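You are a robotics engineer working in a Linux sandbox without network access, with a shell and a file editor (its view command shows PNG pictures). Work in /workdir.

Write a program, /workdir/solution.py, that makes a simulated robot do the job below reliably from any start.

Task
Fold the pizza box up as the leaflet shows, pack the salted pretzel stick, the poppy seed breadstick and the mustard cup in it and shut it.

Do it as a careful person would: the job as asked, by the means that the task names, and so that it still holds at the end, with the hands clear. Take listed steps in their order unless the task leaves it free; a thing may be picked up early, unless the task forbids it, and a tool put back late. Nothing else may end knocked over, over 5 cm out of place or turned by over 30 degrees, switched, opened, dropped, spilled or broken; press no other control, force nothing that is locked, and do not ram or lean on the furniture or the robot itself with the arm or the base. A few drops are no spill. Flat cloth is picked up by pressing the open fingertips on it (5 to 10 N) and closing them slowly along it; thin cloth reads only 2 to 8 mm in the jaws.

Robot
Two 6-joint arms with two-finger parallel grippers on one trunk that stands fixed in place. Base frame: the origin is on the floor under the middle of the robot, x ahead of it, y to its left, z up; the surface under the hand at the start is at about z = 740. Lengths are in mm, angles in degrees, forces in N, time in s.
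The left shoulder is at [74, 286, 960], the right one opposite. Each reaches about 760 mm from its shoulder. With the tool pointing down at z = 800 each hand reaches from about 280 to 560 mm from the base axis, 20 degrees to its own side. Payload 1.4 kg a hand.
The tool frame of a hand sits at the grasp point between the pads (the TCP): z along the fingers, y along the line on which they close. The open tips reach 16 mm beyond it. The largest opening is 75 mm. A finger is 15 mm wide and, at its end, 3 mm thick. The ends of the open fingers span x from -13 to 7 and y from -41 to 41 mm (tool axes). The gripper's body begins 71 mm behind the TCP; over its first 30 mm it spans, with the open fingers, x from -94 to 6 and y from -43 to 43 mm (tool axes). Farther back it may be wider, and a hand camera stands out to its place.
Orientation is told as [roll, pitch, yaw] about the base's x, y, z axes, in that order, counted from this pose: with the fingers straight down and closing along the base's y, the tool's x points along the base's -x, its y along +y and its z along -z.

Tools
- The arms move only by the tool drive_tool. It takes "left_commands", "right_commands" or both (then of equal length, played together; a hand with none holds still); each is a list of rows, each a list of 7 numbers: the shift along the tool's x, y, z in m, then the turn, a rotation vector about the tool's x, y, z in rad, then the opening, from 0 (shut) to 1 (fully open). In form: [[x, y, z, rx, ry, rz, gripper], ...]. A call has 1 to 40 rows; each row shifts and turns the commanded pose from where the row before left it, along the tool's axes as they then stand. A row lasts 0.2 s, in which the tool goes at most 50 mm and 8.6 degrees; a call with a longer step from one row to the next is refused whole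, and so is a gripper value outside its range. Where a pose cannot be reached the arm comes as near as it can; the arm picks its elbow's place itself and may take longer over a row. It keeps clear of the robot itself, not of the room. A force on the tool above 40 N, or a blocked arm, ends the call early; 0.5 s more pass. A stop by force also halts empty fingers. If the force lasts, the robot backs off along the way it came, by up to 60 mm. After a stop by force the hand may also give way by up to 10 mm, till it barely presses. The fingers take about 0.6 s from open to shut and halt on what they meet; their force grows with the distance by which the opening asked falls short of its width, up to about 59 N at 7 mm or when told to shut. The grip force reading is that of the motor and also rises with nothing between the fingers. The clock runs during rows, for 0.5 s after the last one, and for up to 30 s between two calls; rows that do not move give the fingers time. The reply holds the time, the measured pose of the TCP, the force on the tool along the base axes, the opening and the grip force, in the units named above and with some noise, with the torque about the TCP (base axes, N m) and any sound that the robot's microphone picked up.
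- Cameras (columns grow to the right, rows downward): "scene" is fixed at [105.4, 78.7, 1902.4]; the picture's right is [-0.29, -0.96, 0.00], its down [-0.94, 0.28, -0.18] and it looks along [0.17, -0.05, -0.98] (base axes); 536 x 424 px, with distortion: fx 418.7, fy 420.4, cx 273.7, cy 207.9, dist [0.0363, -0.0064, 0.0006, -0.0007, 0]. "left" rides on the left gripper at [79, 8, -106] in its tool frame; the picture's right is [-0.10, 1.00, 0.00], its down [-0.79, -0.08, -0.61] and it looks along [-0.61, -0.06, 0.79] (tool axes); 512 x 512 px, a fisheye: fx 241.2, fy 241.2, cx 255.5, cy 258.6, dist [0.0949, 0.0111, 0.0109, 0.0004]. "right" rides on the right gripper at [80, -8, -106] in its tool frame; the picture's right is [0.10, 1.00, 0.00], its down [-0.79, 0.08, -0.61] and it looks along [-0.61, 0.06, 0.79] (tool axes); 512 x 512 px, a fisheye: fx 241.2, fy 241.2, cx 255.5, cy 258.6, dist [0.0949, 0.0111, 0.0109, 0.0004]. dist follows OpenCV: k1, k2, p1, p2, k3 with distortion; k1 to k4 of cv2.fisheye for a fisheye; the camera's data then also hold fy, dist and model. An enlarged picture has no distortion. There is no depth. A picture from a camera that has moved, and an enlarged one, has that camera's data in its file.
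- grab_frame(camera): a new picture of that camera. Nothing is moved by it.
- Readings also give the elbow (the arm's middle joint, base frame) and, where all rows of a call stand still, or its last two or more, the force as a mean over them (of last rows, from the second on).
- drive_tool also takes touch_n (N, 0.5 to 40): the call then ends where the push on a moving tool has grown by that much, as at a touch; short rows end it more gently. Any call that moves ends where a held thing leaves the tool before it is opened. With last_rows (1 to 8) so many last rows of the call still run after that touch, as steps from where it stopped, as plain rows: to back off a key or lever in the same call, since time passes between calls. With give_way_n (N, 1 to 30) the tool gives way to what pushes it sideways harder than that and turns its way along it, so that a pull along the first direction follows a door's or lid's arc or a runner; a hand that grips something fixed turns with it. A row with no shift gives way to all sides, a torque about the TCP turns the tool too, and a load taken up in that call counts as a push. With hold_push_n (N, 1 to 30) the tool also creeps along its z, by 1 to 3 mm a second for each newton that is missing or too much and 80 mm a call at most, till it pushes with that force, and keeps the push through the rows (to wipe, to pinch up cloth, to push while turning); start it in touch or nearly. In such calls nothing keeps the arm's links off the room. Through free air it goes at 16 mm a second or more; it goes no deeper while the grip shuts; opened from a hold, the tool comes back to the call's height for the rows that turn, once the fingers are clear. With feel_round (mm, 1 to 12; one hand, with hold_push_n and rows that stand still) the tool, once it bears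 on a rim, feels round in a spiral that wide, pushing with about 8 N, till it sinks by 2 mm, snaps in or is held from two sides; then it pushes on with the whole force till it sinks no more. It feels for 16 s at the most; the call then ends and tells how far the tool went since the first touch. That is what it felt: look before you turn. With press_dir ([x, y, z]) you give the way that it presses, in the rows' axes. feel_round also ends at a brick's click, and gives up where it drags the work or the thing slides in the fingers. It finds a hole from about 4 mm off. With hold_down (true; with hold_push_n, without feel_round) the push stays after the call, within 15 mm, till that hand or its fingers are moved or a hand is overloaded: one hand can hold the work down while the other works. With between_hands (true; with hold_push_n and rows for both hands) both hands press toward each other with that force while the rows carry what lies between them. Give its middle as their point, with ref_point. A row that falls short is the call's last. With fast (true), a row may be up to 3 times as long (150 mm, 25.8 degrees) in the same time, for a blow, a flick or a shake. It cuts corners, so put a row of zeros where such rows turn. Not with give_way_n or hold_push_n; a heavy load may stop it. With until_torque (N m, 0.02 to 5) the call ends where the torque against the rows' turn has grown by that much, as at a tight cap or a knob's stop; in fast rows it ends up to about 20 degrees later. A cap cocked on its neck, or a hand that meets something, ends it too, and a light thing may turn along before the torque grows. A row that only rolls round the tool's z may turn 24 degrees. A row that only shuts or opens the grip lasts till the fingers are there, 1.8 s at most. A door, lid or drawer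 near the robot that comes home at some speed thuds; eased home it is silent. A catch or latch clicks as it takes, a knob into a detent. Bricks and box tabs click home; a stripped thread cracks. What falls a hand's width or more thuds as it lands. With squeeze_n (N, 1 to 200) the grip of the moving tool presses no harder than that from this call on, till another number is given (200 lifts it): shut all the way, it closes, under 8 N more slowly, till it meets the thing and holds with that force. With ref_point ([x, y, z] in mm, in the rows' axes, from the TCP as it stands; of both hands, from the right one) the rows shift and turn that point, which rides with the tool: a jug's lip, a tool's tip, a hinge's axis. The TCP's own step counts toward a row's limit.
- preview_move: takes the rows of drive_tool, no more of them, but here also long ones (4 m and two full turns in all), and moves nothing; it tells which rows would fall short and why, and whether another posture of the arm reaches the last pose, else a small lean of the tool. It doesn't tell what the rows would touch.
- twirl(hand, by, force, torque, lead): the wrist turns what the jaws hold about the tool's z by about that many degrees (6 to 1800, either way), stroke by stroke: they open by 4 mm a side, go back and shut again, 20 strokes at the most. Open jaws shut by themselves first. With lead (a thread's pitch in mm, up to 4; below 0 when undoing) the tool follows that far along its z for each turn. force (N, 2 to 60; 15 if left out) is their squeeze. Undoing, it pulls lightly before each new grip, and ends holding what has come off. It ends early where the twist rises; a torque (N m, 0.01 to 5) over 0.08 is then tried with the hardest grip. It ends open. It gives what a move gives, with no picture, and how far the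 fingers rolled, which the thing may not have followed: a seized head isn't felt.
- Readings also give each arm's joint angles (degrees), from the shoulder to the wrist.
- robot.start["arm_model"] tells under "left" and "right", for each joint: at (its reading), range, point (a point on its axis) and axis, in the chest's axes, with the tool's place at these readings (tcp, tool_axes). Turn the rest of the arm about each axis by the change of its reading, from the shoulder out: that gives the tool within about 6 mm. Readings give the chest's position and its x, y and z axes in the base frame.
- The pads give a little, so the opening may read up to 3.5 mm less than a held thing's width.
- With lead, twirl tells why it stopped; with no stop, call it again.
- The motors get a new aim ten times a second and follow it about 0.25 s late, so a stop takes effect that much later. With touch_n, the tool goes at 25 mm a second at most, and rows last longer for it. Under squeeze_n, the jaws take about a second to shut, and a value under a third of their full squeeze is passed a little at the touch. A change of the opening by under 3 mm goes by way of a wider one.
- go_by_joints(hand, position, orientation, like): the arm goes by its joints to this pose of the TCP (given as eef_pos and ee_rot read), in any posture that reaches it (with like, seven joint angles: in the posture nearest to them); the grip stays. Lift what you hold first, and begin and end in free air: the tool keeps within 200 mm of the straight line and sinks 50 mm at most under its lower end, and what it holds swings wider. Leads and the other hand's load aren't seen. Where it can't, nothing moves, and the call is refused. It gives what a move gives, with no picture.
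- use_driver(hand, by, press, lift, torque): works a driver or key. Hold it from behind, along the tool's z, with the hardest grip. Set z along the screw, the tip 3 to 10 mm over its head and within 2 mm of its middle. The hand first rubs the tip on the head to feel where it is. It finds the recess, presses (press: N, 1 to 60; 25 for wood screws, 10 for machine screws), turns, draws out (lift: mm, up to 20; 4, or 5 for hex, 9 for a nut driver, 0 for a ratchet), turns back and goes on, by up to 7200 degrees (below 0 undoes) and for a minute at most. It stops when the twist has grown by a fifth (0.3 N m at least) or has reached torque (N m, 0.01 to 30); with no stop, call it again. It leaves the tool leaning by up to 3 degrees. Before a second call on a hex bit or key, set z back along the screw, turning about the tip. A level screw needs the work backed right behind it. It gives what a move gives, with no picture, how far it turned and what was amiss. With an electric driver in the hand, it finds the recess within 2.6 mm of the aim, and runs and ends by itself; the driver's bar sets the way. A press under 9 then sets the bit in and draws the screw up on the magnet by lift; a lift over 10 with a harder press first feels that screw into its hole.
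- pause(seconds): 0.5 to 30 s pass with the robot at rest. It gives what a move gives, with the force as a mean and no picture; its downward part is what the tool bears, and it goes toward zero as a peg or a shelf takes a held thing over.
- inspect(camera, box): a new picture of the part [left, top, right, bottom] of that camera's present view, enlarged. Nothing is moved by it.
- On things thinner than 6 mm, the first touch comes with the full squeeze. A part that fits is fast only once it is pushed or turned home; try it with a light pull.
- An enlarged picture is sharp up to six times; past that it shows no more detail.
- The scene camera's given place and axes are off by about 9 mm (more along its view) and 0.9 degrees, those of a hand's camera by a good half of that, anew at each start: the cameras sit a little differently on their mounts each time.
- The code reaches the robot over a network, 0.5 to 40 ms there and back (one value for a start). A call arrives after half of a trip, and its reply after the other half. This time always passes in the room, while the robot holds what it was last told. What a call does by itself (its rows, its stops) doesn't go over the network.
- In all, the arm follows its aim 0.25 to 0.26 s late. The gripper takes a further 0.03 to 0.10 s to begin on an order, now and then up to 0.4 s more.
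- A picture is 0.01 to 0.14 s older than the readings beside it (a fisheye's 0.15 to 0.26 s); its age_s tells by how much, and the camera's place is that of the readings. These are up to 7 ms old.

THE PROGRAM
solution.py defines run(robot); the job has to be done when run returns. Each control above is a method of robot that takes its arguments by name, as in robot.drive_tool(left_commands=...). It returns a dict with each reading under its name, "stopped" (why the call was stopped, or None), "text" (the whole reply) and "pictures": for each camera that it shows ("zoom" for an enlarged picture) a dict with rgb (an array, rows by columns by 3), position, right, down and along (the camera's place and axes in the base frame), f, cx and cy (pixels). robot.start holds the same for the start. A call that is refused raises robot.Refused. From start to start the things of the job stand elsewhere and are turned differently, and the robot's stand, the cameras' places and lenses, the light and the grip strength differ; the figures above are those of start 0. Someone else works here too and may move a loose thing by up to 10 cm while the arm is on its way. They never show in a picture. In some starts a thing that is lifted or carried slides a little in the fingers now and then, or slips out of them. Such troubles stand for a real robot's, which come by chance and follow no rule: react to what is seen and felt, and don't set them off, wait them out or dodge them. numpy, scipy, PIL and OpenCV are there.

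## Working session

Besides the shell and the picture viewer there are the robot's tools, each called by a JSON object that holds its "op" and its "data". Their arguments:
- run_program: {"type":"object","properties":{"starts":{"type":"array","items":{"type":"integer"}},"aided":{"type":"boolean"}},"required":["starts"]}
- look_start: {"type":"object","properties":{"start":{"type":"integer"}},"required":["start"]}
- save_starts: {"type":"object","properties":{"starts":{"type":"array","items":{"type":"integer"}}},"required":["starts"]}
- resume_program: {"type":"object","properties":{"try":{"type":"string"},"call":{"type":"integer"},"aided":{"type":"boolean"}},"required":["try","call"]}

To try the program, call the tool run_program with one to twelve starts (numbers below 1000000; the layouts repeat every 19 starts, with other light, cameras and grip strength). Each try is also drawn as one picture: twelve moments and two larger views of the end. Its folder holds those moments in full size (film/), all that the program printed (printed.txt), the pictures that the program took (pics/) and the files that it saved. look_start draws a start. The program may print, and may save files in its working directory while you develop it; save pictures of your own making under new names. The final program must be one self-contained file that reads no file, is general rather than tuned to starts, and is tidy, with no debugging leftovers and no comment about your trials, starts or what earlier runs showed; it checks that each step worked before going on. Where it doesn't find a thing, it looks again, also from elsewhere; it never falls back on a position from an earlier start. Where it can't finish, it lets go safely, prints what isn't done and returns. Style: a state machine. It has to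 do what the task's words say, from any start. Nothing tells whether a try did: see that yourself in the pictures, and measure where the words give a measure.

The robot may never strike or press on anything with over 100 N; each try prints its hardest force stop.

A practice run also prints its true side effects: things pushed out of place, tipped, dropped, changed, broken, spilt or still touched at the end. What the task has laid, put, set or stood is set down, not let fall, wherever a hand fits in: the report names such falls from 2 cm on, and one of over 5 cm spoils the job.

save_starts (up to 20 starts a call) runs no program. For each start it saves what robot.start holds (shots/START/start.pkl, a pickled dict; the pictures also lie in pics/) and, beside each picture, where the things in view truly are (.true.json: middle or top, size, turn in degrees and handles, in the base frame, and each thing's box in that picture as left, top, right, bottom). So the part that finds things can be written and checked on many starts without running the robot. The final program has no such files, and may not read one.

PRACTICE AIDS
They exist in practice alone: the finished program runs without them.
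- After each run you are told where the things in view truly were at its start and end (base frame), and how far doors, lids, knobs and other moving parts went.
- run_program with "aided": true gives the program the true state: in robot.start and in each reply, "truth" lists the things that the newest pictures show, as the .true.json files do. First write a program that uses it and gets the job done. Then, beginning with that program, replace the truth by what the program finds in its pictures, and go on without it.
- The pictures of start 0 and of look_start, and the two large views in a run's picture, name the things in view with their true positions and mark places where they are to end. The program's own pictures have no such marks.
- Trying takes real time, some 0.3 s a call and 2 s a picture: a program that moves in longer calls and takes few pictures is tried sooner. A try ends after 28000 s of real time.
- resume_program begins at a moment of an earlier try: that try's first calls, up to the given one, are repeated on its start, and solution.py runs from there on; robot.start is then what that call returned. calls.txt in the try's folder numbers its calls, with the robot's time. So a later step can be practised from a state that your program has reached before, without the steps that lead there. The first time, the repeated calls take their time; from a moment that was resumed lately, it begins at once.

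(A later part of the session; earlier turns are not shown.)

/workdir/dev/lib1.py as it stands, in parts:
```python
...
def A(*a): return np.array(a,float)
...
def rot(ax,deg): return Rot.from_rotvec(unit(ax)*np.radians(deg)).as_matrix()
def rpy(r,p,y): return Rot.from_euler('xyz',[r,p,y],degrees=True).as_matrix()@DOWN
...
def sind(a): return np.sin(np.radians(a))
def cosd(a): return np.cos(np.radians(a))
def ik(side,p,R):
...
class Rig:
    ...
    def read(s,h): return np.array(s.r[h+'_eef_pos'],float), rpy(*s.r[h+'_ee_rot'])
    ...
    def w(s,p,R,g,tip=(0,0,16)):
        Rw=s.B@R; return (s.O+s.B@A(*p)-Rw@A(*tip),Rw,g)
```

{"op": "run_program", "data": {"starts": [12,18,4], "aided": true}}

```text
start 12: the program ran to its end; ended at 151 s after 120 calls; force stops 0; side effects: none; picture: runs/006_start12/film.png
truly, at the start (base frame, mm): pizza box middle [417.0, -61.0, 741.0], turned 6.0 degrees; salted pretzel stick middle [316.0, -386.0, 766.0], turned 55.0 degrees; pizza box inside top [417.0, -59.0, 743.0], turned 6.0 degrees; poppy seed breadstick middle [372.0, -429.0, 766.0], turned 50.0 degrees; mustard cup middle [230.0, 421.0, 755.0], turned 170.0 degrees; pizza box left front ear middle [309.0, -200.0, 741.0], turned to -0.0 degrees (shut 90.0, open 0.0); pizza box inner wall middle [436.0, -245.0, 741.0], turned to 0.0 degrees (shut 90.0, open 0.0); pizza box wall top middle [433.0, -217.0, 741.0], turned to -0.0 degrees (shut 90.0, open 0.0); pizza box front wall middle [430.0, -188.0, 741.0], turned to -0.0 degrees (shut 90.0, open 0.0); white serving board middle [344.0, -408.0, 746.0], turned -37.0 degrees; pizza box lid flap middle [381.0, 304.0, 741.0], turned to 0.0 degrees (shut 90.0, open 0.0); pizza box left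 side middle [296.0, -73.0, 741.0], turned to 0.0 degrees (shut 90.0, open 0.0); pizza box left lid wing middle [281.0, 179.0, 741.0], turned to 0.0 degrees (shut 90.0, open 0.0); pizza box right front ear middle [551.0, -176.0, 741.0], turned to -0.0 degrees (shut 90.0, open 0.0); pizza box lid middle [393.0, 187.0, 741.0], turned to 0.0 degrees (shut 90.0, open 0.0); pizza box left back ear middle [283.0, 53.0, 741.0], turned to 0.0 degrees (shut 90.0, open 0.0)
truly, at the end (base frame, mm): pizza box middle [417.0, -61.0, 741.0], turned 6.0 degrees; salted pretzel stick middle [316.0, -386.0, 766.0], turned 55.0 degrees; pizza box inside top [417.0, -59.0, 743.0], turned 6.0 degrees; poppy seed breadstick middle [372.0, -429.0, 766.0], turned 50.0 degrees; mustard cup middle [230.0, 421.0, 755.0], turned 170.0 degrees; white serving board middle [344.0, -408.0, 746.0], turned -37.0 degrees; pizza box lid flap middle [381.0, 304.0, 741.0], turned to 0.0 degrees (shut 90.0, open 0.0); pizza box left front ear middle [309.0, -200.0, 741.0], turned to -0.0 degrees (shut 90.0, open 0.0); pizza box left lid wing middle [281.0, 179.0, 741.0], turned to 0.0 degrees (shut 90.0, open 0.0); pizza box inner wall middle [436.0, -245.0, 741.0], turned to 0.0 degrees (shut 90.0, open 0.0); pizza box lid middle [393.0, 187.0, 741.0], turned to 0.0 degrees (shut 90.0, open 0.0); pizza box wall top middle [433.0, -217.0, 741.0], turned to -0.0 degrees (shut 90.0, open 0.0); pizza box front wall middle [430.0, -188.0, 741.0], turned to -0.0 degrees (shut 90.0, open 0.0)
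truly, parts that move: pizza box left front ear turns from 90 (shut) to 0 (open) degrees: -0 at the start, -0 to -0 on the way, -0 at the end; pizza box inner wall turns from 90 (shut) to 0 (open) degrees: 0 at the start, 0 to 0 on the way, 0 at the end; pizza box wall top turns from 90 (shut) to 0 (open) degrees: -0 at the start, -0 to -0 on the way, -0 at the end; pizza box front wall turns from 90 (shut) to 0 (open) degrees: -0 at the start, -0 to -0 on the way, -0 at the end; pizza box lid flap turns from 90 (shut) to 0 (open) degrees: 0 at the start, 0 to 0 on the way, 0 at the end; pizza box left side turns from 90 (shut) to 0 (open) degrees: 0 at the start, 0 to 0 on the way, 0 at the end; pizza box left lid wing turns from 90 (shut) to 0 (open) degrees: 0 at the start, 0 to 0 on the way, 0 at the end; pizza box right front ear turns from 90 (shut) to 0 (open) degrees: -0 at the start, -0 to -0 on the way, -0 at the end

start 18: the program ran to its end; ended at 150 s after 120 calls; force stops 0; side effects: none; picture: runs/006_start18/film.png
truly, at the start (base frame, mm): pizza box middle [414.0, -17.0, 741.0], turned 6.0 degrees; salted pretzel stick middle [548.0, -458.0, 766.0], turned 154.0 degrees; pizza box inside top [413.0, -15.0, 743.0], turned 6.0 degrees; poppy seed breadstick middle [581.0, -396.0, 766.0], turned 149.0 degrees; mustard cup middle [546.0, 460.0, 755.0], turned -28.0 degrees; pizza box left front ear middle [305.0, -156.0, 741.0], turned to -0.0 degrees (shut 90.0, open 0.0); pizza box inner wall middle [432.0, -200.0, 741.0], turned to 0.0 degrees (shut 90.0, open 0.0); pizza box wall top middle [429.0, -172.0, 741.0], turned to -0.0 degrees (shut 90.0, open 0.0); pizza box front wall middle [426.0, -143.0, 741.0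], turned to -0.0 degrees (shut 90.0, open 0.0); pizza box left side middle [292.0, -29.0, 741.0], turned to 0.0 degrees (shut 90.0, open 0.0); pizza box lid flap middle [376.0, 348.0, 741.0], turned to 0.0 degrees (shut 90.0, open 0.0); pizza box right front ear middle [548.0, -131.0, 741.0], turned to -0.0 degrees (shut 90.0, open 0.0); pizza box left lid wing middle [276.0, 224.0, 741.0], turned to 0.0 degrees (shut 90.0, open 0.0); pizza box lid middle [388.0, 231.0, 741.0], turned to 0.0 degrees (shut 90.0, open 0.0); pizza box right side middle [535.0, -4.0, 741.0], turned to 0.0 degrees (shut 90.0, open 0.0); pizza box left back ear middle [279.0, 97.0, 741.0], turned to 0.0 degrees (shut 90.0, open 0.0)
truly, at the end (base frame, mm): pizza box middle [414.0, -17.0, 741.0], turned 6.0 degrees; salted pretzel stick middle [548.0, -458.0, 766.0], turned 154.0 degrees; pizza box inside top [413.0, -15.0, 743.0], turned 6.0 degrees; poppy seed breadstick middle [581.0, -396.0, 766.0], turned 149.0 degrees; mustard cup middle [546.0, 460.0, 755.0], turned -28.0 degrees; pizza box lid flap middle [376.0, 348.0, 741.0], turned to 0.0 degrees (shut 90.0, open 0.0); pizza box left lid wing middle [276.0, 224.0, 741.0], turned to 0.0 degrees (shut 90.0, open 0.0); pizza box lid middle [388.0, 231.0, 741.0], turned to 0.0 degrees (shut 90.0, open 0.0); pizza box left front ear middle [305.0, -156.0, 741.0], turned to -0.0 degrees (shut 90.0, open 0.0); white serving board middle [565.0, -427.0, 746.0], turned 62.0 degrees; pizza box inner wall middle [432.0, -200.0, 741.0], turned to 0.0 degrees (shut 90.0, open 0.0); pizza box right lid wing middle [500.0, 246.0, 741.0], turned to 0.0 degrees (shut 90.0, open 0.0); pizza box wall top middle [429.0, -172.0, 741.0], turned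 to -0.0 degrees (shut 90.0, open 0.0)
truly, parts that move: pizza box left front ear turns from 90 (shut) to 0 (open) degrees: -0 at the start, -0 to -0 on the way, -0 at the end; pizza box inner wall turns from 90 (shut) to 0 (open) degrees: 0 at the start, 0 to 0 on the way, 0 at the end; pizza box wall top turns from 90 (shut) to 0 (open) degrees: -0 at the start, -0 to -0 on the way, -0 at the end; pizza box front wall turns from 90 (shut) to 0 (open) degrees: -0 at the start, -0 to -0 on the way, -0 at the end; pizza box left side turns from 90 (shut) to 0 (open) degrees: 0 at the start, 0 to 0 on the way, 0 at the end; pizza box lid flap turns from 90 (shut) to 0 (open) degrees: 0 at the start, 0 to 0 on the way, 0 at the end; pizza box right front ear turns from 90 (shut) to 0 (open) degrees: -0 at the start, -0 to -0 on the way, -0 at the end; pizza box left lid wing turns from 90 (shut) to 0 (open) degrees: 0 at the start, 0 to 0 on the way, 0 at the end

start 4: the program ran to its end; ended at 125 s after 120 calls; force stops 0; side effects: none; picture: runs/006_start4/film.png
truly, at the start (base frame, mm): pizza box middle [390.0, -101.0, 741.0], turned 3.0 degrees; salted pretzel stick middle [427.0, -523.0, 766.0], turned -149.0 degrees; pizza box inside top [390.0, -100.0, 743.0], turned 3.0 degrees; poppy seed breadstick middle [393.0, -461.0, 766.0], turned -154.0 degrees; mustard cup middle [472.0, 352.0, 755.0], turned 97.0 degrees; pizza box lid flap middle [371.0, 265.0, 741.0], turned to 0.0 degrees (shut 90.0, open 0.0); white serving board middle [410.0, -492.0, 746.0], turned 119.0 degrees; pizza box left lid wing middle [265.0, 145.0, 741.0], turned to 0.0 degrees (shut 90.0, open 0.0); pizza box lid middle [377.0, 148.0, 741.0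], turned to 0.0 degrees (shut 90.0, open 0.0); pizza box right lid wing middle [489.0, 157.0, 741.0], turned to 0.0 degrees (shut 90.0, open 0.0); pizza box left front ear middle [275.0, -235.0, 741.0], turned to -0.0 degrees (shut 90.0, open 0.0); pizza box inner wall middle [400.0, -286.0, 741.0], turned to 0.0 degrees (shut 90.0, open 0.0); pizza box wall top middle [399.0, -257.0, 741.0], turned to -0.0 degrees (shut 90.0, open 0.0); pizza box front wall middle [397.0, -228.0, 741.0], turned to -0.0 degrees (shut 90.0, open 0.0); pizza box back wall middle [383.0, 26.0, 741.0], turned to -0.0 degrees (shut 90.0, open 0.0); pizza box left back ear middle [262.0, 19.0, 741.0], turned to 0.0 degrees (shut 90.0, open 0.0)
truly, at the end (base frame, mm): pizza box middle [389.0, -102.0, 742.0], turned 3.0 degrees; salted pretzel stick middle [427.0, -523.0, 766.0], turned -149.0 degrees; pizza box inside top [389.0, -100.0, 743.0], turned 3.0 degrees; poppy seed breadstick middle [393.0, -461.0, 766.0], turned -154.0 degrees; mustard cup middle [472.0, 352.0, 755.0], turned 97.0 degrees; pizza box lid flap middle [371.0, 265.0, 741.0], turned to 0.0 degrees (shut 90.0, open 0.0); pizza box left lid wing middle [264.0, 145.0, 742.0], turned to 0.0 degrees (shut 90.0, open 0.0); pizza box lid middle [377.0, 147.0, 741.0], turned to 0.0 degrees (shut 90.0, open 0.0); pizza box right lid wing middle [489.0, 156.0, 741.0], turned to 0.0 degrees (shut 90.0, open 0.0); pizza box left back ear middle [261.0, 19.0, 742.0], turned to -0.0 degrees (shut 90.0, open 0.0); pizza box back wall middle [382.0, 25.0, 742.0], turned to -0.0 degrees (shut 90.0, open 0.0); white serving board middle [410.0, -492.0, 746.0], turned 119.0 degrees; pizza box right back ear middle [504.0, 31.0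, 742.0], turned to 0.0 degrees (shut 90.0, open 0.0); pizza box left front ear middle [273.0, -235.0, 742.0], turned to 0.0 degrees (shut 90.0, open 0.0); pizza box inner wall middle [397.0, -286.0, 741.0], turned to 0.0 degrees (shut 90.0, open 0.0); pizza box wall top middle [396.0, -258.0, 741.0], turned to 0.0 degrees (shut 90.0, open 0.0)
truly, parts that move: pizza box lid flap turns from 90 (shut) to 0 (open) degrees: 0 at the start, 0 to 0 on the way, 0 at the end; pizza box left lid wing turns from 90 (shut) to 0 (open) degrees: 0 at the start, 0 to 0 on the way, 0 at the end; pizza box lid turns from 90 (shut) to 0 (open) degrees: 0 at the start, 0 to 0 on the way, 0 at the end; pizza box right lid wing turns from 90 (shut) to 0 (open) degrees: 0 at the start, 0 to 0 on the way, 0 at the end; pizza box left front ear turns from 90 (shut) to 0 (open) degrees: -0 at the start, -0 to -0 on the way, 0 at the end; pizza box inner wall turns from 90 (shut) to 0 (open) degrees: 0 at the start, 0 to 0 on the way, 0 at the end; pizza box wall top turns from 90 (shut) to 0 (open) degrees: -0 at the start, -0 to -0 on the way, 0 at the end; pizza box front wall turns from 90 (shut) to 0 (open) degrees: -0 at the start, -0 to -0 on the way, -0 at the end
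t the shoulder); short by 25.0 mm and 5.0 degrees)']
!! 21.3 None ['left hand out of reach, approached as far as the arm can: row 4 (row 4: the arm is stretched; short by 9.0 mm and 4.0 degrees)']
!! 24.1 None ['left hand out of reach, approached as far as the arm can: row 2 (row 2: joint 6 at its end (1 is at the shoulder); short by 13.0 mm and 5.0 degrees)']
!! 31.2 None ['left hand out of reach, approached as far as the arm can: row 2 (row 2: joint 6 at its end (1 is at the shoulder); short by 6.0 mm and 6.0 degrees)']
!! 32.2 None ['left hand out of reach, approached as far as the arm can: row 1 (row 1: joint 6 at its end (1 is at the shoulder); short by 16.0 mm and 5.0 degrees)']
!! 33.5 None ['left hand out of reach, approached as far as the arm can: row 3 (row 3: the arm is stretched; short by 20.0 mm and 4.0 degrees)']
!! 36.6 None ['left hand out of reach, approached as far as the arm can: row 2 (row 2: joint 6 at its end (1 is at the shoulder); short by 22.0 mm and 3.0 degrees)']
!! 37.8 None ["left hand out of reach, approached as far as the arm can: row 3 (row 3: the arm can't take that pose from this posture; short by 3.0 mm and 3.0 degrees)"]
!! 39.2 None ['left hand out of reach, approached as far as the arm can: row 4 (row 4: joint 6 at its end (1 is at the shoulder); short by 19.0 mm and 8.0 degrees)']
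!! 40.9 None ['left hand out of reach, approached as far as the arm can: row 6 (row 6: joint 4 at its end (1 is at the shoulder); short by 8.0 mm and 4.0 degrees)']
!! 42.5 None ['left hand out of reach, approached as far as the arm can: row 5 (row 5: joint 6 at its end (1 is at the shoulder); short by 7.0 mm and 4.0 degrees)']
!! 43.6 None ['left hand out of reach, approached as far as the arm can: row 3 (row 3: joint 6 at its end (1 is at the shoulder); short by 26.0 mm and 8.0 degrees)']
!! 44.8 None ['left hand out of reach, approached as far as the arm can: row 3 (row 3: joint 6 at its end (1 is at the shoulder); short by 30.0 mm and 6.0 degrees)']
!! 45.5 None ['left hand out of reach, approached as far as the arm can: row 1 (row 1: joint 6 at its end (1 is at the shoulder); short by 11.0 mm and 3.0 degrees)']
!! 46.6 None ['left hand out of reach, approached as far as the arm can: row 2 (row 2: joint 6 at its end (1 is at the shoulder); short by 12.0 mm and 1.0 degrees)']
!! 47.5 None ['left hand out of reach, approached as far as the arm can: row 2 (row 2: joint 6 at its end (1 is at the shoulder); short by 8.0 mm and 7.0 degrees)']
```

```bash
cd /workdir; grep -c '!!' runs/006_*/printed.txt; cat > dev/vis1.py <<'E'
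def mirror(poly): return [(-u,v) for u,v in poly][::-1]
def both(half): return half+mirror(half)
SIDE=[(96.5,-99.5),(148,-99.5),(148,99.5),(96.5,99.5)]
FEAR=[(99.5,-159),(135,-159),(146,-138),(146,-98.2),(99.5,-98.2)]
BEAR=[(100.5,98.2),(146,98.2),(146,137),(136,157),(100.5,157)]
WING=[(92.2,158.5),(101,161),(110,166.5),(119,176),(126.5,187),(136,206),(136,323),(92.2,340)]
PANELS={'base':(None,(0,0),(1,0),both([(96.5,-101.5),(96.5,101.5)])),
 'side+':('base',(96.5,0),(0,-1),SIDE),'side-':('base',(-96.5,0),(0,1),mirror(SIDE)),
 'fear+':('side+',(0,-98.2),(-1,0),FEAR),'fear-':('side-',(0,-98.2),(-1,0),mirror(FEAR)),
 'bear+':('side+',(0,98.2),(1,0),BEAR),'bear-':('side-',(0,98.2),(1,0),mirror(BEAR)),
 'front':('base',(0,-101.5),(-1,0),both([(98,-152.7),(98,-101.5)])),
 'top':('front',(0,-152.7),(-1,0),both([(94.5,-159.6),(94.5,-152.7)])),
 'inner':('top',(0,-159.6),(-1,0),both([(36,-210),(39,-213),(68,-213),(71,-210),(91,-210),(94,-159.6)])),
 'back':('base',(0,101.5),(1,0),both([(97,101.5),(97,152.5)])),
 'lid':('back',(0,152.5),(1,0),both([(92.2,152.5),(92.2,345.5)])),
 'wing+':('lid',(92.2,0),(0,-1),WING),'wing-':('lid',(-92.2,0),(0,1),mirror(WING)),
 'flap':('lid',(0,345.5),(1,0),both([(88,345.5),(75.5,390)]))}
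def panel_frames(ang):
    F={None:(np.eye(3),A(0,0,1.5))}
    for n,(par,piv,ax,_) in PANELS.items():
        Rp,tp=F[par]; R=rot(A(*ax,0),ang.get(n,0)); c=A(*piv,0)
        F[n]=(Rp@R,tp+Rp@(c-R@c))
    return F
def outline(step=5):
    out={}
    for n,(_,_,_,poly) in PANELS.items():
        P=[];N=[];E=[]
        for k,(a,b) in enumerate(zip(poly,poly[1:]+poly[:1])):
            a=A(*a,0);b=A(*b,0);L=np.linalg.norm(b-a)
            if L<6: continue
            d=(b-a)/L; m=max(1,int((L-4)/step))
            for t in 2+(np.arange(m)+.5)*(L-4)/m: P.append(a+d*t);N.append(np.cross(d,Z));E.append(k)
        out[n]=(np.array(P),np.array(N),np.array(E))
    return out
OUT=outline()
class View:
    def __init__(s,pic):
        s.rgb=pic['rgb']; s.R=np.column_stack([pic['right'],pic['down'],pic['along']]); s.t=np.array(pic['position'],float)
        s.f=A(pic['f'],pic.get('fy',pic['f'])); s.c=A(pic['cx'],pic['cy']); s.k=pic.get('dist'); s.model=pic.get('model')
        s.im=cv2.GaussianBlur(s.rgb.astype('f4'),(0,0),0.7); l=np.log(s.im+4); s.a=l[...,0]-l[...,1]; s.b=l[...,1]-l[...,2]
        s.card=((s.a>0.04)&(s.b>0.22)&(s.b<1.0)&(s.im[...,0]>45)).astype('f4'); s.table=((s.a<-0.12)&(s.im[...,1]>20)&(s.b>-0.2)).astype('f4')
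    def px(s,C):
        r=np.hypot(C[...,0],C[...,1])+1e-9
        if s.model=='fisheye':
            t=np.arctan2(r,C[...,2]); q=t*t; k=s.k
            xy=C[...,:2]*(t*(1+q*(k[0]+q*(k[1]+q*(k[2]+q*k[3]))))/r)[...,None]
        else:
            xy=C[...,:2]/np.maximum(C[...,2:],0.5*r[...,None])
            if s.k is not None:
                k=s.k; x,y=xy[...,0],xy[...,1]; q=x*x+y*y; m=1+q*(k[0]+q*(k[1]+q*k[4]))
                xy=np.stack([x*m+2*k[2]*x*y+k[3]*(q+2*x*x),y*m+k[2]*(q+2*y*y)+2*k[3]*x*y],-1)
        return xy*s.f+s.c
def sample(im,xy): return cv2.remap(im,xy[...,0].astype('f4'),xy[...,1].astype('f4'),cv2.INTER_LINEAR,borderValue=0)
def edges(v,R,t,L):
    """flat blank; camera pose (R,t) in box frame"""
    P=np.vstack([o[0] for o in OUT.values()])+[0,0,1.5];N=np.vstack([o[1] for o in OUT.values()])
    ID=np.concatenate([i*100+o[2] for i,o in enumerate(OUT.values())])
    keep=np.array([all(cv2.pointPolygonTest(np.float32(p[3]),tuple((a+n*d)[:2]),False)<0 for p in PANELS.values() for d in (1,6)) for a,n in zip(P,N)]) if not hasattr(edges,'k') else edges.k
    edges.k=keep; P,N,ID=P[keep],N[keep],ID[keep]
    P=P+np.outer(np.where(((t-P)*N).sum(1)>0,-1.5,1.5),Z)
    pr=lambda P:v.px((P-t)@R)
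    x=pr(P); d=pr(P+np.cross(Z,N))-x; n=np.column_stack([d[:,1],-d[:,0]]); n/=np.linalg.norm(n,axis=1)[:,None]
    n*=np.sign(((pr(P+N)-x)*n).sum(1))[:,None]
    ts=np.arange(-L-6,L+6.1,0.5); xy=x[:,None]+n[:,None]*ts[:,None]
    c=sample(v.card,xy);tb=sample(v.table,xy);red=sample(v.im[...,0],xy)
    m=len(ts); I=np.arange(12,m-12)
    sc=np.mean([c[:,I-k] for k in range(4,11)],0)*np.mean([tb[:,I+k] for k in range(5,12)],0)
    g=np.where(sc>0.7,red[:,I-1]-red[:,I+1],0); j=(g*np.exp(-.5*(ts[I]/L)**2)).argmax(1); i=np.arange(len(P)); ok=g[i,j]>6
    J=I[j][:,None]+np.arange(-4,5); gg=np.maximum(0,red[i[:,None],J-1]-red[i[:,None],J+1]); gg=np.maximum(0,gg-0.3*gg.max(1)[:,None])
    off=(gg*ts[J]).sum(1)/(gg.sum(1)+1e-9)
    return P[ok],(x+n*off[:,None])[ok],n[ok],ID[ok],N[ok]
def fitcam(v,R,t,Ls=(30,20,10,5,3,3)):
    from scipy.optimize import least_squares
    for L in Ls:
        P,x,n,ID,N=edges(v,R,t,L)
        if len(P)<20: return None
        f=lambda q:np.r_[((v.px((P-t-q[3:])@(Rot.from_rotvec(q[:3]/100).as_matrix()@R))-x)*n).sum(1),q*0.01*L]
        o=least_squares(f,np.zeros(6),loss='cauchy',f_scale=L/5); q=o.x
        R=Rot.from_rotvec(q[:3]/100).as_matrix()@R;t=t+q[3:]
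    return R,t,P,x,n,o.fun[:-6],ID,N,np.sqrt(np.diag(np.linalg.inv(o.jac.T@o.jac)))
E
cat > t.py <<'E'
exec(open('dev/lib1.py').read());exec(open('dev/vis1.py').read())
import collections
res=collections.defaultdict(list); ims=[]
for st in (12,18,4):
    D=pickle.load(open(f'runs/006_start{st}/cal.pkl','rb')); T=D['truth']
    d=A(*T['lid flap']['centre'])-T['inner wall']['centre']; B=rot(Z,np.degrees(np.arctan2(-d[0],d[1]))); O=A(*T['pizza box']['centre'][:2],740)
    out=[]
    for h,r,pic,q in D['shots']:
        v=View(pic); R0=B.T@v.R;t0=B.T@(v.t-O)
        o=fitcam(v,R0,t0)
        if o is None: continue
        R,t,P,x,n,e,ID,N,sd=o
        tcp=v.R.T@(r[h+'_eef_pos']-v.t)
        if st==12 and len(out)%2==0: print(h[0],len(P),round(np.median(abs(e)),2),'drot',np.degrees(Rot.from_matrix(R@R0.T).as_rotvec()),'dtcp',t+R@tcp-t0-R0@tcp,'q',A(*r[h+'_joint angles']).round(0),sd.max().round(1))
        out.append((h,r,pic,B@R,O+B@t,P,x,n,e,ID,N,sd))
        sc=((v.px((P+N-t)@R)-v.px((P-t)@R))*n).sum(1)
        if np.median(abs(e))<0.4:
            for i,a,k in zip(ID,e,sc):
                if k>0.8: res[i].append(-a/k)
        if st==12 and len(out)%6==0:
            im=v.rgb[...,::-1].copy()
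            for a in x: cv2.circle(im,tuple(a.round().astype(int)),1,(0,0,255),-1)
            ims.append(im)
    pickle.dump((out,B,O),open(f'dev/fit{st}.pkl','wb'))
names=list(PANELS)
print({f'{names[i//100]}{i%100}':(round(float(np.median(a)),1)) for i,a in sorted(res.items())})
cv2.imwrite('m.png',np.vstack([np.hstack(ims[:4]),np.hstack(ims[4:8])])[::1,::1])
E
time python3 t.py
```

```text
runs/006_start12/printed.txt:0
runs/006_start18/printed.txt:0
runs/006_start4/printed.txt:20
l 222 0.15 drot [ 2.1  1.7 -1.1] dtcp [3.8 2.  0. ] q [  28.   29.    0.   94.   49.  109. -107.] 1.0
l 144 0.12 drot [ 0.4  0.8 -1. ] dtcp [5.3 3.9 2. ] q [ -8.  32.   0. 117.  62.  57. -89.] 0.6
l 203 0.12 drot [ 1.8  1.2 -1.1] dtcp [6.  6.8 2.3] q [ 23.   2.   0. 123.  61.  74. -71.] 1.1
l 137 0.11 drot [ 1.   1.9 -0.9] dtcp [0.9 6.2 1.5] q [ -2.  59.   0.  55.  65.  68. -41.] 0.8
l 122 0.11 drot [ 2.2  2.1 -0.8] dtcp [-3.7  5.4  0.5] q [ 16.  38.   0.  91.  31. 104.  -7.] 1.9
l 206 0.13 drot [ 2.5  1.3 -0.4] dtcp [-0.9 10.8 -6.9] q [ 22.  10.   0. 132.   4.  73.   2.] 0.8
l 235 0.12 drot [ 0.9  1.7 -1.2] dtcp [2.  4.  4.9] q [ 5. 44.  0. 85. 73. 62. 19.] 1.1
l 237 0.13 drot [ 0.5  1.8 -1.2] dtcp [1.5 2.5 3.2] q [-6. 56.  0. 72. 66. 50. 30.] 1.1
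l 120 0.1 drot [ 2.2  2.8 -0.6] dtcp [-0.8 -0.4 -0.1] q [ 0. 55.  0. 62. 60. 68. 50.] 3.1
l 259 0.12 drot [ 1.7  1.7 -0.8] dtcp [ 0.5  6.9 -2. ] q [ 18.  25.   0. 108.  38.  54.  66.] 0.8
l 100 0.16 drot [ 1.6  2.8 -0.3] dtcp [-0.2  0.9  3.6] q [ 21.  40.   0.  89.  62. 117.  68.] 2.2
l 138 0.08 drot [ 1.4  1.7 -0.8] dtcp [-1.8  4.7  0.9] q [ 15.  19.   0. 116.  44.  72.  86.] 3.0
l 112 0.15 drot [ 0.2  2.1 -0.8] dtcp [-1.4 -1.7 -3.3] q [-14.  24.   0. 124.   6.  52.  90.] 3.6
r 118 0.08 drot [ 2.3 -2.4 -3.8] dtcp [ 2.1  1.4 -5.8] q [ 29.  49.   0.  62.  74. 120. 102.] 1.8
r 106 0.09 drot [ 1.8  1.2 -4.1] dtcp [-0.1  3.6  0.7] q [23. 57.  0. 62. 46. 76. 72.] 3.4
r 152 0.13 drot [ 2.7  0.9 -3.5] dtcp [-4.9  1.2 -6. ] q [ 52.  50.   0.  68.  42. 103.  57.] 0.6
r 191 0.14 drot [-0.1 -0.  -4.4] dtcp [ 1.1  3.1 -0.8] q [  6.  31.   0. 101.  75.  70.  44.] 1.3
r 110 0.11 drot [ 2.7  2.2 -2.4] dtcp [-7. -2. -3.] q [42. 44.  0. 76. 17. 83. 31.] 3.9
r 105 0.24 drot [ 1.2  0.5 -3.1] dtcp [ -9.8   6.  -12.3] q [ 45.  22.   0. 119.  19.  70.  -0.] 7.8
r 146 0.12 drot [ 1.4 -0.1 -4.9] dtcp [-9.  -7.7 -6.2] q [ 56.  33.   0.  95.  55. 105. -24.] 1.1
r 163 0.14 drot [ 1.2  1.9 -3.7] dtcp [-6.5 -9.5 -7. ] q [ 50.  50.   0.  55.  55.  84. -42.] 1.4
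r 80 0.15 drot [ 1.8  2.6 -3.4] dtcp [-6.3 -5.5 -1. ] q [ 23.  35.   0.  97.   7.  87. -53.] 15.6
r 126 0.15 drot [ 2.7  1.6 -2.7] dtcp [ -2.8 -12.7  -6.1] q [ 55.  19.   0. 131.  -4. 106. -78.] 1.3
r 127 0.17 drot [ 1.4  2.6 -2.4] dtcp [  1.2 -11.4  -7.8] q [ 62.  32.   0. 106.  -3.  93. -85.] 1.6
r 165 0.17 drot [ 2.1  2.4 -2.2] dtcp [ -1.2 -10.3  -5.3] q [ 51.   5.   0. 138.  -7.  89. -98.] 1.6
r 102 0.15 drot [ 2.4  2.1 -2.4] dtcp [  1.7 -12.6  -6.4] q [  46.   52.    0.   86.   -5.   91. -103.] 1.6
{'side+1': 0.0, 'side-1': 0.0, 'fear+0': 0.2, 'fear+1': 0.7, 'fear+2': -0.1, 'fear-1': 0.1, 'fear-2': 0.8, 'fear-3': 0.2, 'bear+1': 0.2, 'bear+2': 0.1, 'bear+3': -0.2, 'bear-0': -0.2, 'bear-1': -0.0, 'bear-2': 0.2, 'inner1': -0.1, 'inner3': -0.0, 'inner4': 0.1, 'inner6': -0.0, 'inner7': -0.1, 'inner9': -0.1, 'inner11': -0.1, 'back1': -0.4, 'lid0': 0.7, 'lid2': 1.0, 'wing+0': -0.2, 'wing+1': -0.0, 'wing+2': -0.2, 'wing+3': -0.4, 'wing+4': -0.3, 'wing+5': -0.1, 'wing+6': 0.2, 'wing-0': 0.2, 'wing-1': -0.2, 'wing-2': -0.4, 'wing-3': -0.6, 'wing-4': -0.5, 'wing-5': -0.3, 'wing-6': -0.3, 'flap0': 0.1, 'flap1': -0.1, 'flap2': 0.1}
real	0m6.891s
user	0m6.199s
sys	0m0.536s
```

```bash
cd /workdir; cat > t2.py <<'E'
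exec(open('dev/lib1.py').read());exec(open('dev/vis1.py').read())
from scipy.optimize import least_squares
def getq(h,r):
    j=r[h+'_joint angles']; 
    return ik(h,A(*r[h+'_eef_pos']),rpy(*r[h+'_ee_rot']))[0]
def chain(h,q):
    p=A(60,300 if h=='left' else -300,960); R=rot(Z,q[0]); J=[(p,Z)]
    p=p+R@A(20,0,0); J.append((p,R@Y)); R=R@rot(Y,q[1]); p=p+R@A(0,0,264); J.append((p,R@Y))
    R=R@rot(Y,q[2]); p=p+R@A(-60,0,245); J.append((p,R@Y))
    R=R@rot(Y,q[3]); p=p+R@A(0,0,73.9); J.append((p,R@-X))
    R=R@rot(-X,q[4]); J.append((p,R@-Z)); R=R@rot(-Z,q[5])
    return p+R@A(44,0,166.7),R,J
def grav(h,q):
    p,R,J=chain(h,q); M=[((J[1][0]+J[2][0])/2,1.4,1),((J[2][0]+J[3][0])/2,1.0,2),((J[3][0]+J[4][0])/2+J[4][1]*40,.45,3),(J[4][0]+R[:,2]*5,.4,4),(J[4][0]+R[:,2]*80,.6,5)]
    return A(*[sum(np.cross(c-o,-Z*m*9.81)@a for c,m,l in M if l>=i)/1000 for i,(o,a) in enumerate(J)])
if __name__=='__main__':
  for st in (12,18):
    out,B,O=pickle.load(open(f'dev/fit{st}.pkl','rb'))
    for h in('left','right'):
        S=[o for o in out if o[0]==h and o[11].max()<2.5 and np.median(abs(o[8]))<0.3]
        Q=np.array([getq(h,o[1]) for o in S]); Gv=np.array([grav(h,q) for q in Q])
        if st==12: print('fkcheck',np.abs([chain(h,q)[0]-o[1][h+'_eef_pos'] for q,o in zip(Q,S)]).max(), Q[0],S[0][1][h+'_joint angles'],Gv[0])
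        mt=[];mR=[]
        for o in S:
            v=View(o[2]); p,R=A(*o[1][h+'_eef_pos']),rpy(*o[1][h+'_ee_rot']); mt.append(R.T@(v.t-p)); mR.append(R.T@v.R)
        mt=np.mean(mt,0);mR=Rot.from_matrix(mR).mean().as_matrix()
        def res(x,full=False):
            e=[]
            for q,g,o in zip(Q,Gv,S):
                p,R,_=chain(h,q+x[:6]+x[6:12]*g+x[24:30]*np.tanh(g/0.05)+x[30:36]*(q-Q.mean(0))/50)
                Rb=Rot.from_rotvec(x[15:18],degrees=True).as_matrix(); b=A(60,300 if h=='left' else -300,960); p=Rb@(p-b)+b+x[12:15]; R=Rb@R
                Rm=Rot.from_rotvec(x[21:24],degrees=True).as_matrix()@mR; tm=mt+x[18:21]
                Rt=o[3]@Rm.T; pt=o[4]-Rt@tm
                e.append(np.r_[pt-p,Rot.from_matrix(Rt@R.T).as_rotvec(degrees=True)*3])
            return np.array(e)
        for name,idx in(('off+mount+trans',np.r_[0:6,12:15,18:24]),('+grav',np.r_[0:6,7:11,12:15,18:24]),('+grav+lash',np.r_[0:6,7:11,12:15,18:24,27:29]),('+baserot',np.r_[0:6,7:11,12:24,27:29]),('+gain',np.r_[0:6,7:11,12:15,18:24,27:29,30:36])):
            def f(y):
                x=np.zeros(36);x[idx]=y; return np.r_[res(x).ravel(),y*0.1]
            y=least_squares(f,np.zeros(len(idx)),max_nfev=6).x; x=np.zeros(36);x[idx]=y
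            print(st,h,len(S),name,(res(x).std(0)/[1,1,1,3,3,3]).round(2).tolist())
            if name in('+gain',): print('   off',x[:6],'grav',x[7:11].round(2).tolist(),'base',x[12:15],'mount',x[18:24],'lash',x[27:29],'gain',x[30:])
E
time python3 t2.py
```

```text
fkcheck 0.09355124605838228 [ -28.4   28.7   94.2   49.4   19.2 -106.9] [28.4, 28.7, 0.0, 94.3, 49.3, 109.2, -106.9] [ 0.   8.8  4.9  0.4 -0.2 -0. ]
12 left 20 off+mount+trans [0.84, 0.92, 1.08, 0.14, 0.34, 0.23]
12 left 20 +grav [0.75, 0.87, 1.02, 0.17, 0.21, 0.21]
12 left 20 +grav+lash [0.69, 0.84, 1.02, 0.17, 0.22, 0.21]
12 left 20 +baserot [0.73, 0.75, 0.58, 0.12, 0.21, 0.16]
12 left 20 +gain [0.76, 0.76, 0.97, 0.17, 0.21, 0.17]
   off [ 0.  -2.2  1.2  1.7  0.2 -1.3] grav [0.23, -0.17, 0.94, 3.48] base [10.  -0.9 -1.8] mount [ 1.5  0.8 -5.1 -0.3  0.2 -0.3] lash [0.  0.2] gain [-0.3 -1.3  0.1  0.6  1.4  0.1]
fkcheck 0.09354496705520887 [  28.8   48.9   62.2   74.1  -29.6 -102.3] [28.8, 48.9, 0.0, 62.3, 74.0, 119.6, 102.3] [ 0.  11.   4.8  0.1  0.2  0. ]
12 right 19 off+mount+trans [0.85, 0.91, 1.04, 0.31, 0.21, 0.23]
12 right 19 +grav [0.7, 0.9, 0.82, 0.18, 0.17, 0.23]
12 right 19 +grav+lash [0.69, 0.89, 0.83, 0.18, 0.18, 0.23]
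12 right 19 +baserot [0.65, 0.62, 0.42, 0.14, 0.13, 0.14]
12 right 19 +gain [0.59, 0.86, 0.73, 0.18, 0.19, 0.2]
   off [-0.6 -3.   0.1 -0.9  1.1 -3.1] grav [0.32, -0.02, 0.7, -2.57] base [-3.1 -4.5 -2.2] mount [ 5.5  2.7  0.8 -0.4  0.3  0.6] lash [ 0.1 -0.1] gain [-0.1 -1.7  0.2  0.3 -1.4  0.1]
18 left 16 off+mount+trans [0.85, 0.99, 1.22, 0.26, 0.31, 0.17]
18 left 16 +grav [0.75, 0.91, 0.96, 0.25, 0.19, 0.17]
18 left 16 +grav+lash [0.73, 0.84, 0.94, 0.26, 0.19, 0.17]
18 left 16 +baserot [0.71, 0.8, 0.45, 0.11, 0.15, 0.14]
18 left 16 +gain [0.7, 0.83, 0.98, 0.23, 0.18, 0.15]
   off [-0.5 -2.7  0.6  0.6  1.4 -0.6] grav [0.22, -0.13, 0.74, 3.44] base [ 2.4 -2.9 -4.4] mount [-3.  -0.1  7.3 -0.3 -0.2  0.9] lash [0.1 0.4] gain [-0.2 -0.4  0.3  0.3  2.1 -0. ]
18 right 16 off+mount+trans [0.96, 1.04, 0.7, 0.29, 0.18, 0.24]
18 right 16 +grav [0.86, 1.0, 0.58, 0.16, 0.13, 0.23]
18 right 16 +grav+lash [0.86, 1.0, 0.57, 0.16, 0.13, 0.23]
18 right 16 +baserot [0.89, 0.81, 0.41, 0.11, 0.14, 0.19]
18 right 16 +gain [0.82, 0.99, 0.58, 0.15, 0.15, 0.2]
   off [ 0.2 -2.4  0.4  1.3 -1.1 -1.2] grav [0.24, -0.02, 1.02, -3.66] base [ 8.1 -1.1 -1.9] mount [-6.7  0.6  2.  -0.2  0.3  0.5] lash [-0.  -0.1] gain [-0.2 -1.1  0.2  0.4 -1.9  0.1]
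real	0m8.982s
user	0m8.948s
sys	0m0.133s
```

```bash
cd /workdir; cat > t.py <<'E'
exec(open('dev/lib1.py').read());exec(open('dev/vis1.py').read())
ims=[]
for st in (12,18,4):
    D=pickle.load(open(f'runs/006_start{st}/cal.pkl','rb'))
    for h,r,p,z in D['tips']:
        print(h,r[h+'_grip_width'],{k:v for k,v in z.items() if k in('f','cx','cy')},p['f'],p['cx'],p['cy'], np.abs(z['along']-p['along']).max())
        if r[h+'_grip_width']>50 or st==12: ims.append(z['rgb'][60:380,:,::-1])
cv2.imwrite('m.png',np.vstack([np.hstack(ims[:4]),np.hstack(ims[4:8])]))
E
python3 t.py
```

```text
left 0.0 {'f': 598.9, 'cx': 257.2, 'cy': 237.2} 241.2 255.5 258.6 0.0
left 74.7 {'f': 598.9, 'cx': 257.2, 'cy': 237.2} 241.2 255.5 258.6 0.0
right 0.0 {'f': 598.9, 'cx': 257.2, 'cy': 237.2} 241.2 255.5 258.6 0.0
right 75.0 {'f': 598.9, 'cx': 257.2, 'cy': 237.2} 241.2 255.5 258.6 0.0004999999999999449
left 0.0 {'f': 598.9, 'cx': 257.2, 'cy': 237.2} 241.2 255.5 258.6 0.0
left 75.0 {'f': 598.9, 'cx': 257.2, 'cy': 237.2} 241.2 255.5 258.6 0.0
right 0.0 {'f': 598.9, 'cx': 257.2, 'cy': 237.2} 241.2 255.5 258.6 0.0
right 75.0 {'f': 598.9, 'cx': 257.2, 'cy': 237.2} 241.2 255.5 258.6 0.0
left 0.0 {'f': 598.9, 'cx': 257.2, 'cy': 237.2} 241.2 255.5 258.6 0.0
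left 74.9 {'f': 598.9, 'cx': 257.2, 'cy': 237.2} 241.2 255.5 258.6 0.0
right 0.0 {'f': 598.9, 'cx': 257.2, 'cy': 237.2} 241.2 255.5 258.6 0.0
right 74.9 {'f': 598.9, 'cx': 257.2, 'cy': 237.2} 241.2 255.5 258.6 0.0
```

View /workdir/m.png

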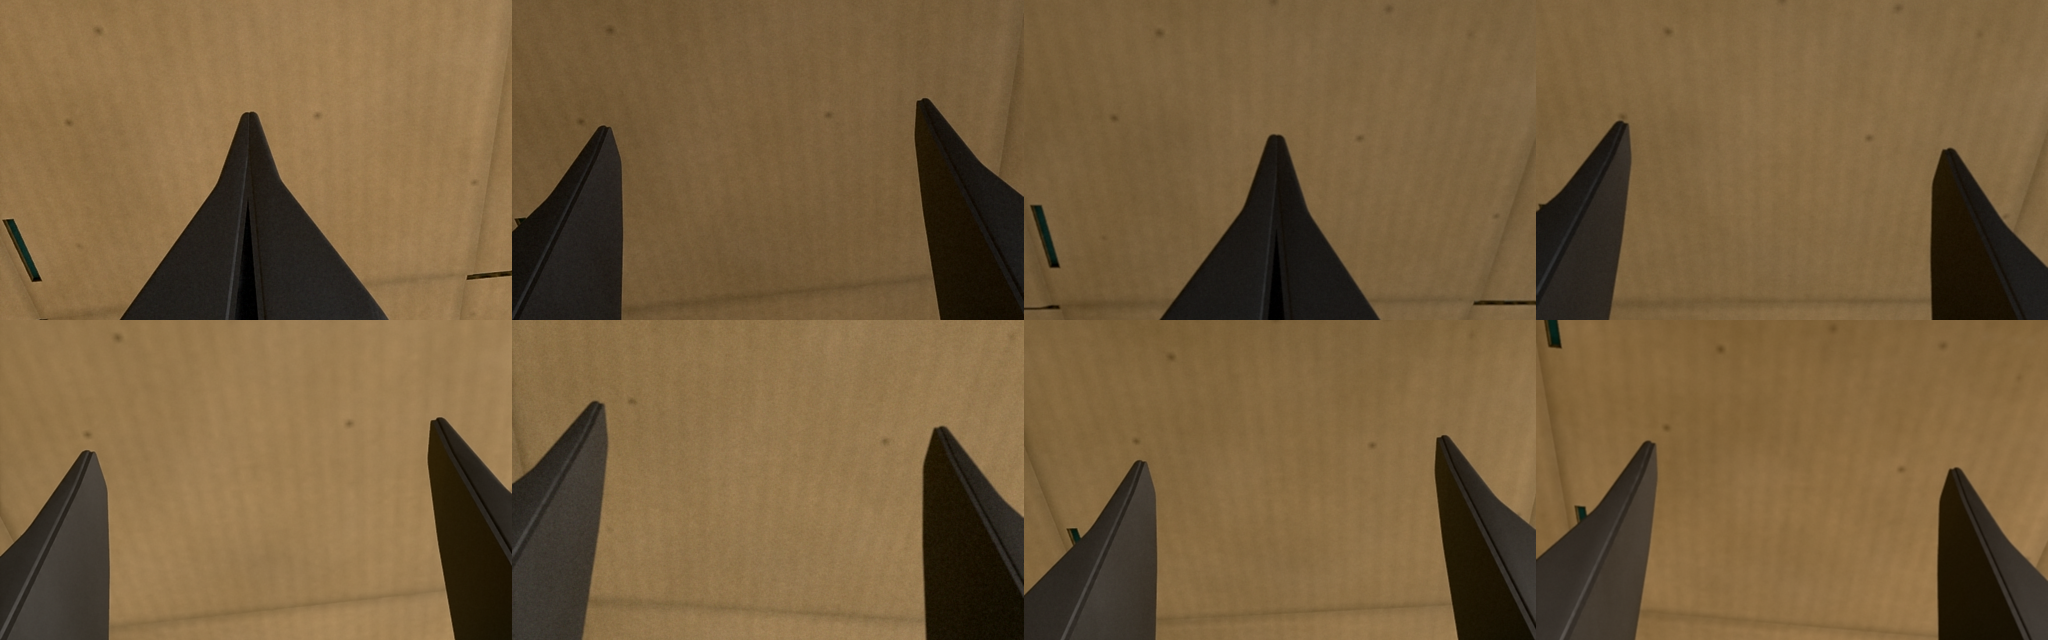

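```bash
cd /workdir; cat > dev/arm1.py <<'E'
def rx(a): c,s=cosd(a),sind(a); return np.array([[1,0,0],[0,c,-s],[0,s,c]])
def ry(a): c,s=cosd(a),sind(a); return np.array([[c,0,s],[0,1,0],[-s,0,c]])
def rz(a): c,s=cosd(a),sind(a); return np.array([[c,-s,0],[s,c,0],[0,0,1]])
def rv(w): return cv2.Rodrigues(np.radians(np.asarray(w,float)))[0]
def chain(h,q):
    p=A(60,300 if h=='left' else -300,960); R=rz(q[0]); J=[(p,Z)]
    p=p+R[:,0]*20; J.append((p,R[:,1])); R=R@ry(q[1]); p=p+R[:,2]*264; J.append((p,R[:,1]))
    R=R@ry(q[2]); p=p+R@A(-60,0,245); J.append((p,R[:,1]))
    R=R@ry(q[3]); p=p+R[:,2]*73.9; J.append((p,-R[:,0]))
    R=R@rx(-q[4]); J.append((p,-R[:,2])); R=R@rz(-q[5])
    return p+R@A(44,0,166.7),R,J
def grav(h,q):
    p,R,J=chain(h,q); M=[((J[1][0]+J[2][0])/2,1.4,1),((J[2][0]+J[3][0])/2,1.0,2),((J[3][0]+J[4][0])/2+J[4][1]*40,.45,3),(J[4][0]+R[:,2]*50,1.0,4)]
    return A(*[sum(m*((c[0]-o[0])*a[1]-(c[1]-o[1])*a[0]) for c,m,l in M if l>=i)*9.81/1000 for i,(o,a) in enumerate(J)])
def truepose(h,x,p,R):
    q=ik(h,p,R)[0]; p,R,_=chain(h,q+x[:6]+np.r_[0,x[6:10],0]*grav(h,q))
    Rb=rv(x[13:16]); b=A(60,300 if h=='left' else -300,960)
    return Rb@(p-b)+b+x[10:13],Rb@R
def cmdpose(h,x,p,R):
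    pc,Rc=p,R
    for _ in range(3):
        pt,Rt=truepose(h,x,pc,Rc); pc=pc+p-pt; Rc=R@Rt.T@Rc
    return pc,Rc
E
cat > t2.py <<'E'
for f in('lib1','vis1','arm1'): exec(open(f'dev/{f}.py').read())
from scipy.optimize import least_squares
def apex(z):
    v=View(z); r=v.im[...,0]; bg=np.median(r[20:120]); m=((r<bg*0.7)|(v.b<0.2)).astype('u1')[:330]
    n,lab,st,_=cv2.connectedComponentsWithStats(m); out=[]
    for i in range(1,n):
        if st[i,4]>3000 and st[i,1]+st[i,3]==330:
            y,x=np.nonzero(lab==i); k=np.argsort(y,kind='stable'); w=np.clip(y[k[30]]+1-y,0,1); out.append(A((x*w).sum()/w.sum(),y[k[:30]].mean()))
    return v,sorted(out,key=lambda a:a[0])
sets=[]
for st in (12,18):
    out,B,O=pickle.load(open(f'dev/fit{st}.pkl','rb')); D=pickle.load(open(f'runs/006_start{st}/cal.pkl','rb'))
    for h in('left','right'):
        S=[o for o in out if o[0]==h and o[11].max()<4 and np.median(abs(o[8]))<0.3]
        PR=[(A(*o[1][h+'_eef_pos']),rpy(*o[1][h+'_ee_rot'])) for o in S]; V=[View(o[2]) for o in S]
        mt=np.mean([R.T@(v.t-p) for (p,R),v in zip(PR,V)],0); mR=Rot.from_matrix([R.T@v.R for (p,R),v in zip(PR,V)]).mean().as_matrix()
        tp=[t for t in D['tips'] if t[0]==h][1]; zv,ap=apex(tp[3]); print(ap)
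        sets.append((st,h,S,PR,V,mt,mR,zv,ap,tp[1][h+'_grip_width'],B,O))
SD=np.r_[[2]*6,.3,.3,1,1,[8]*3,[1]*3,[5]*3,[.5]*3]
def res(s,x,tip):
    st,h,S,PR,V,mt,mR,zv,ap,wd,B,O=s; e=[]; Rm=rv(x[19:22])@mR; tm=mt+x[16:19]
    for o,(p,R) in zip(S,PR):
        p,R=truepose(h,x,p,R); Rt=o[3]@Rm.T; pt=o[4]-Rt@tm
        e.append(np.r_[(pt-p)/.7,Rot.from_matrix(Rt@R.T).as_rotvec(degrees=True)/.15])
    t=[(zv.px((A(tip[0],sg*(wd/2+tip[1]),tip[2])-tm)@Rm)-a)/.5 for sg,a in zip((-1,1),ap)]
    return np.r_[np.ravel(e),np.ravel(t),x/SD]
CAL={}
for s in sets:
    o=least_squares(lambda y:res(s,y[:22],y[22:]),np.r_[np.zeros(22),5,1,15],max_nfev=6); print(s[0],s[1],'tip',o.x[22:])
    o=least_squares(lambda y:res(s,y,A(5,1,15)),np.zeros(22),max_nfev=6); print(o.x.round(2).tolist(),o.fun[-26:-22],o.fun[:-26].reshape(-1,6).std(0)); CAL[s[0],s[1]]=(o.x,s[5],s[6])
pickle.dump(CAL,open('dev/CAL.pkl','wb'))
E
time python3 t2.py
```

```text
[array([ 91.7, 186.8]), array([412. , 159.6])]
[array([ 84.1, 181.9]), array([412.7, 209.4])]
[array([ 87.4, 191.6]), array([439.3, 158.8])]
[array([ 83.6, 142.4]), array([428.6, 167.6])]
12 left tip [ 2.7  3.1 18.3]
[0.03, -0.23, 0.15, 1.79, 0.15, -1.22, 0.04, 0.15, 0.45, 1.05, 10.82, -1.01, -0.62, 0.24, -0.64, 0.01, 0.95, 0.45, -2.68, -0.38, 0.17, -0.27] [ 4.7 -0.6 -5.3  1.5] [1.1 1.8 1.2 2.  1.5 1.5]
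12 right tip [ 4.9  2.3 14.9]
[-0.38, -0.4, 0.73, -1.01, 1.49, -4.28, 0.06, 0.04, 0.59, 1.17, -0.92, -4.32, -0.76, 0.06, -0.97, -0.1, 4.37, 0.6, 3.01, -0.32, 0.14, -0.23] [ 4.7  1.7 -5.2  0.2] [1.4 1.6 0.8 1.3 0.9 1. ]
18 left tip [-1.6  5.7 26. ]
[-0.37, 0.27, -0.43, -0.11, 1.67, -1.27, 0.01, 0.23, 0.39, 0.89, 2.13, -2.46, -0.12, -0.08, -0.91, -0.09, -4.06, -1.8, 9.23, -0.3, -0.22, 0.25] [ 3.5 -0.5 -4.4  2.1] [1.7 2.  2.  1.7 1.2 1.2]
18 right tip [ 3.3  3.  17.4]
[0.33, -1.05, 1.02, 1.42, -0.94, -1.32, 0.08, 0.03, 0.63, 0.95, 10.78, -0.15, -1.59, 0.2, -0.72, 0.08, -7.54, 1.11, 4.11, -0.19, 0.14, 0.7] [ 3.   0.3 -3.  -0. ] [1.7 1.6 0.8 1.2 1.1 1.4]
real	0m9.625s
user	0m8.753s
sys	0m0.931s
```

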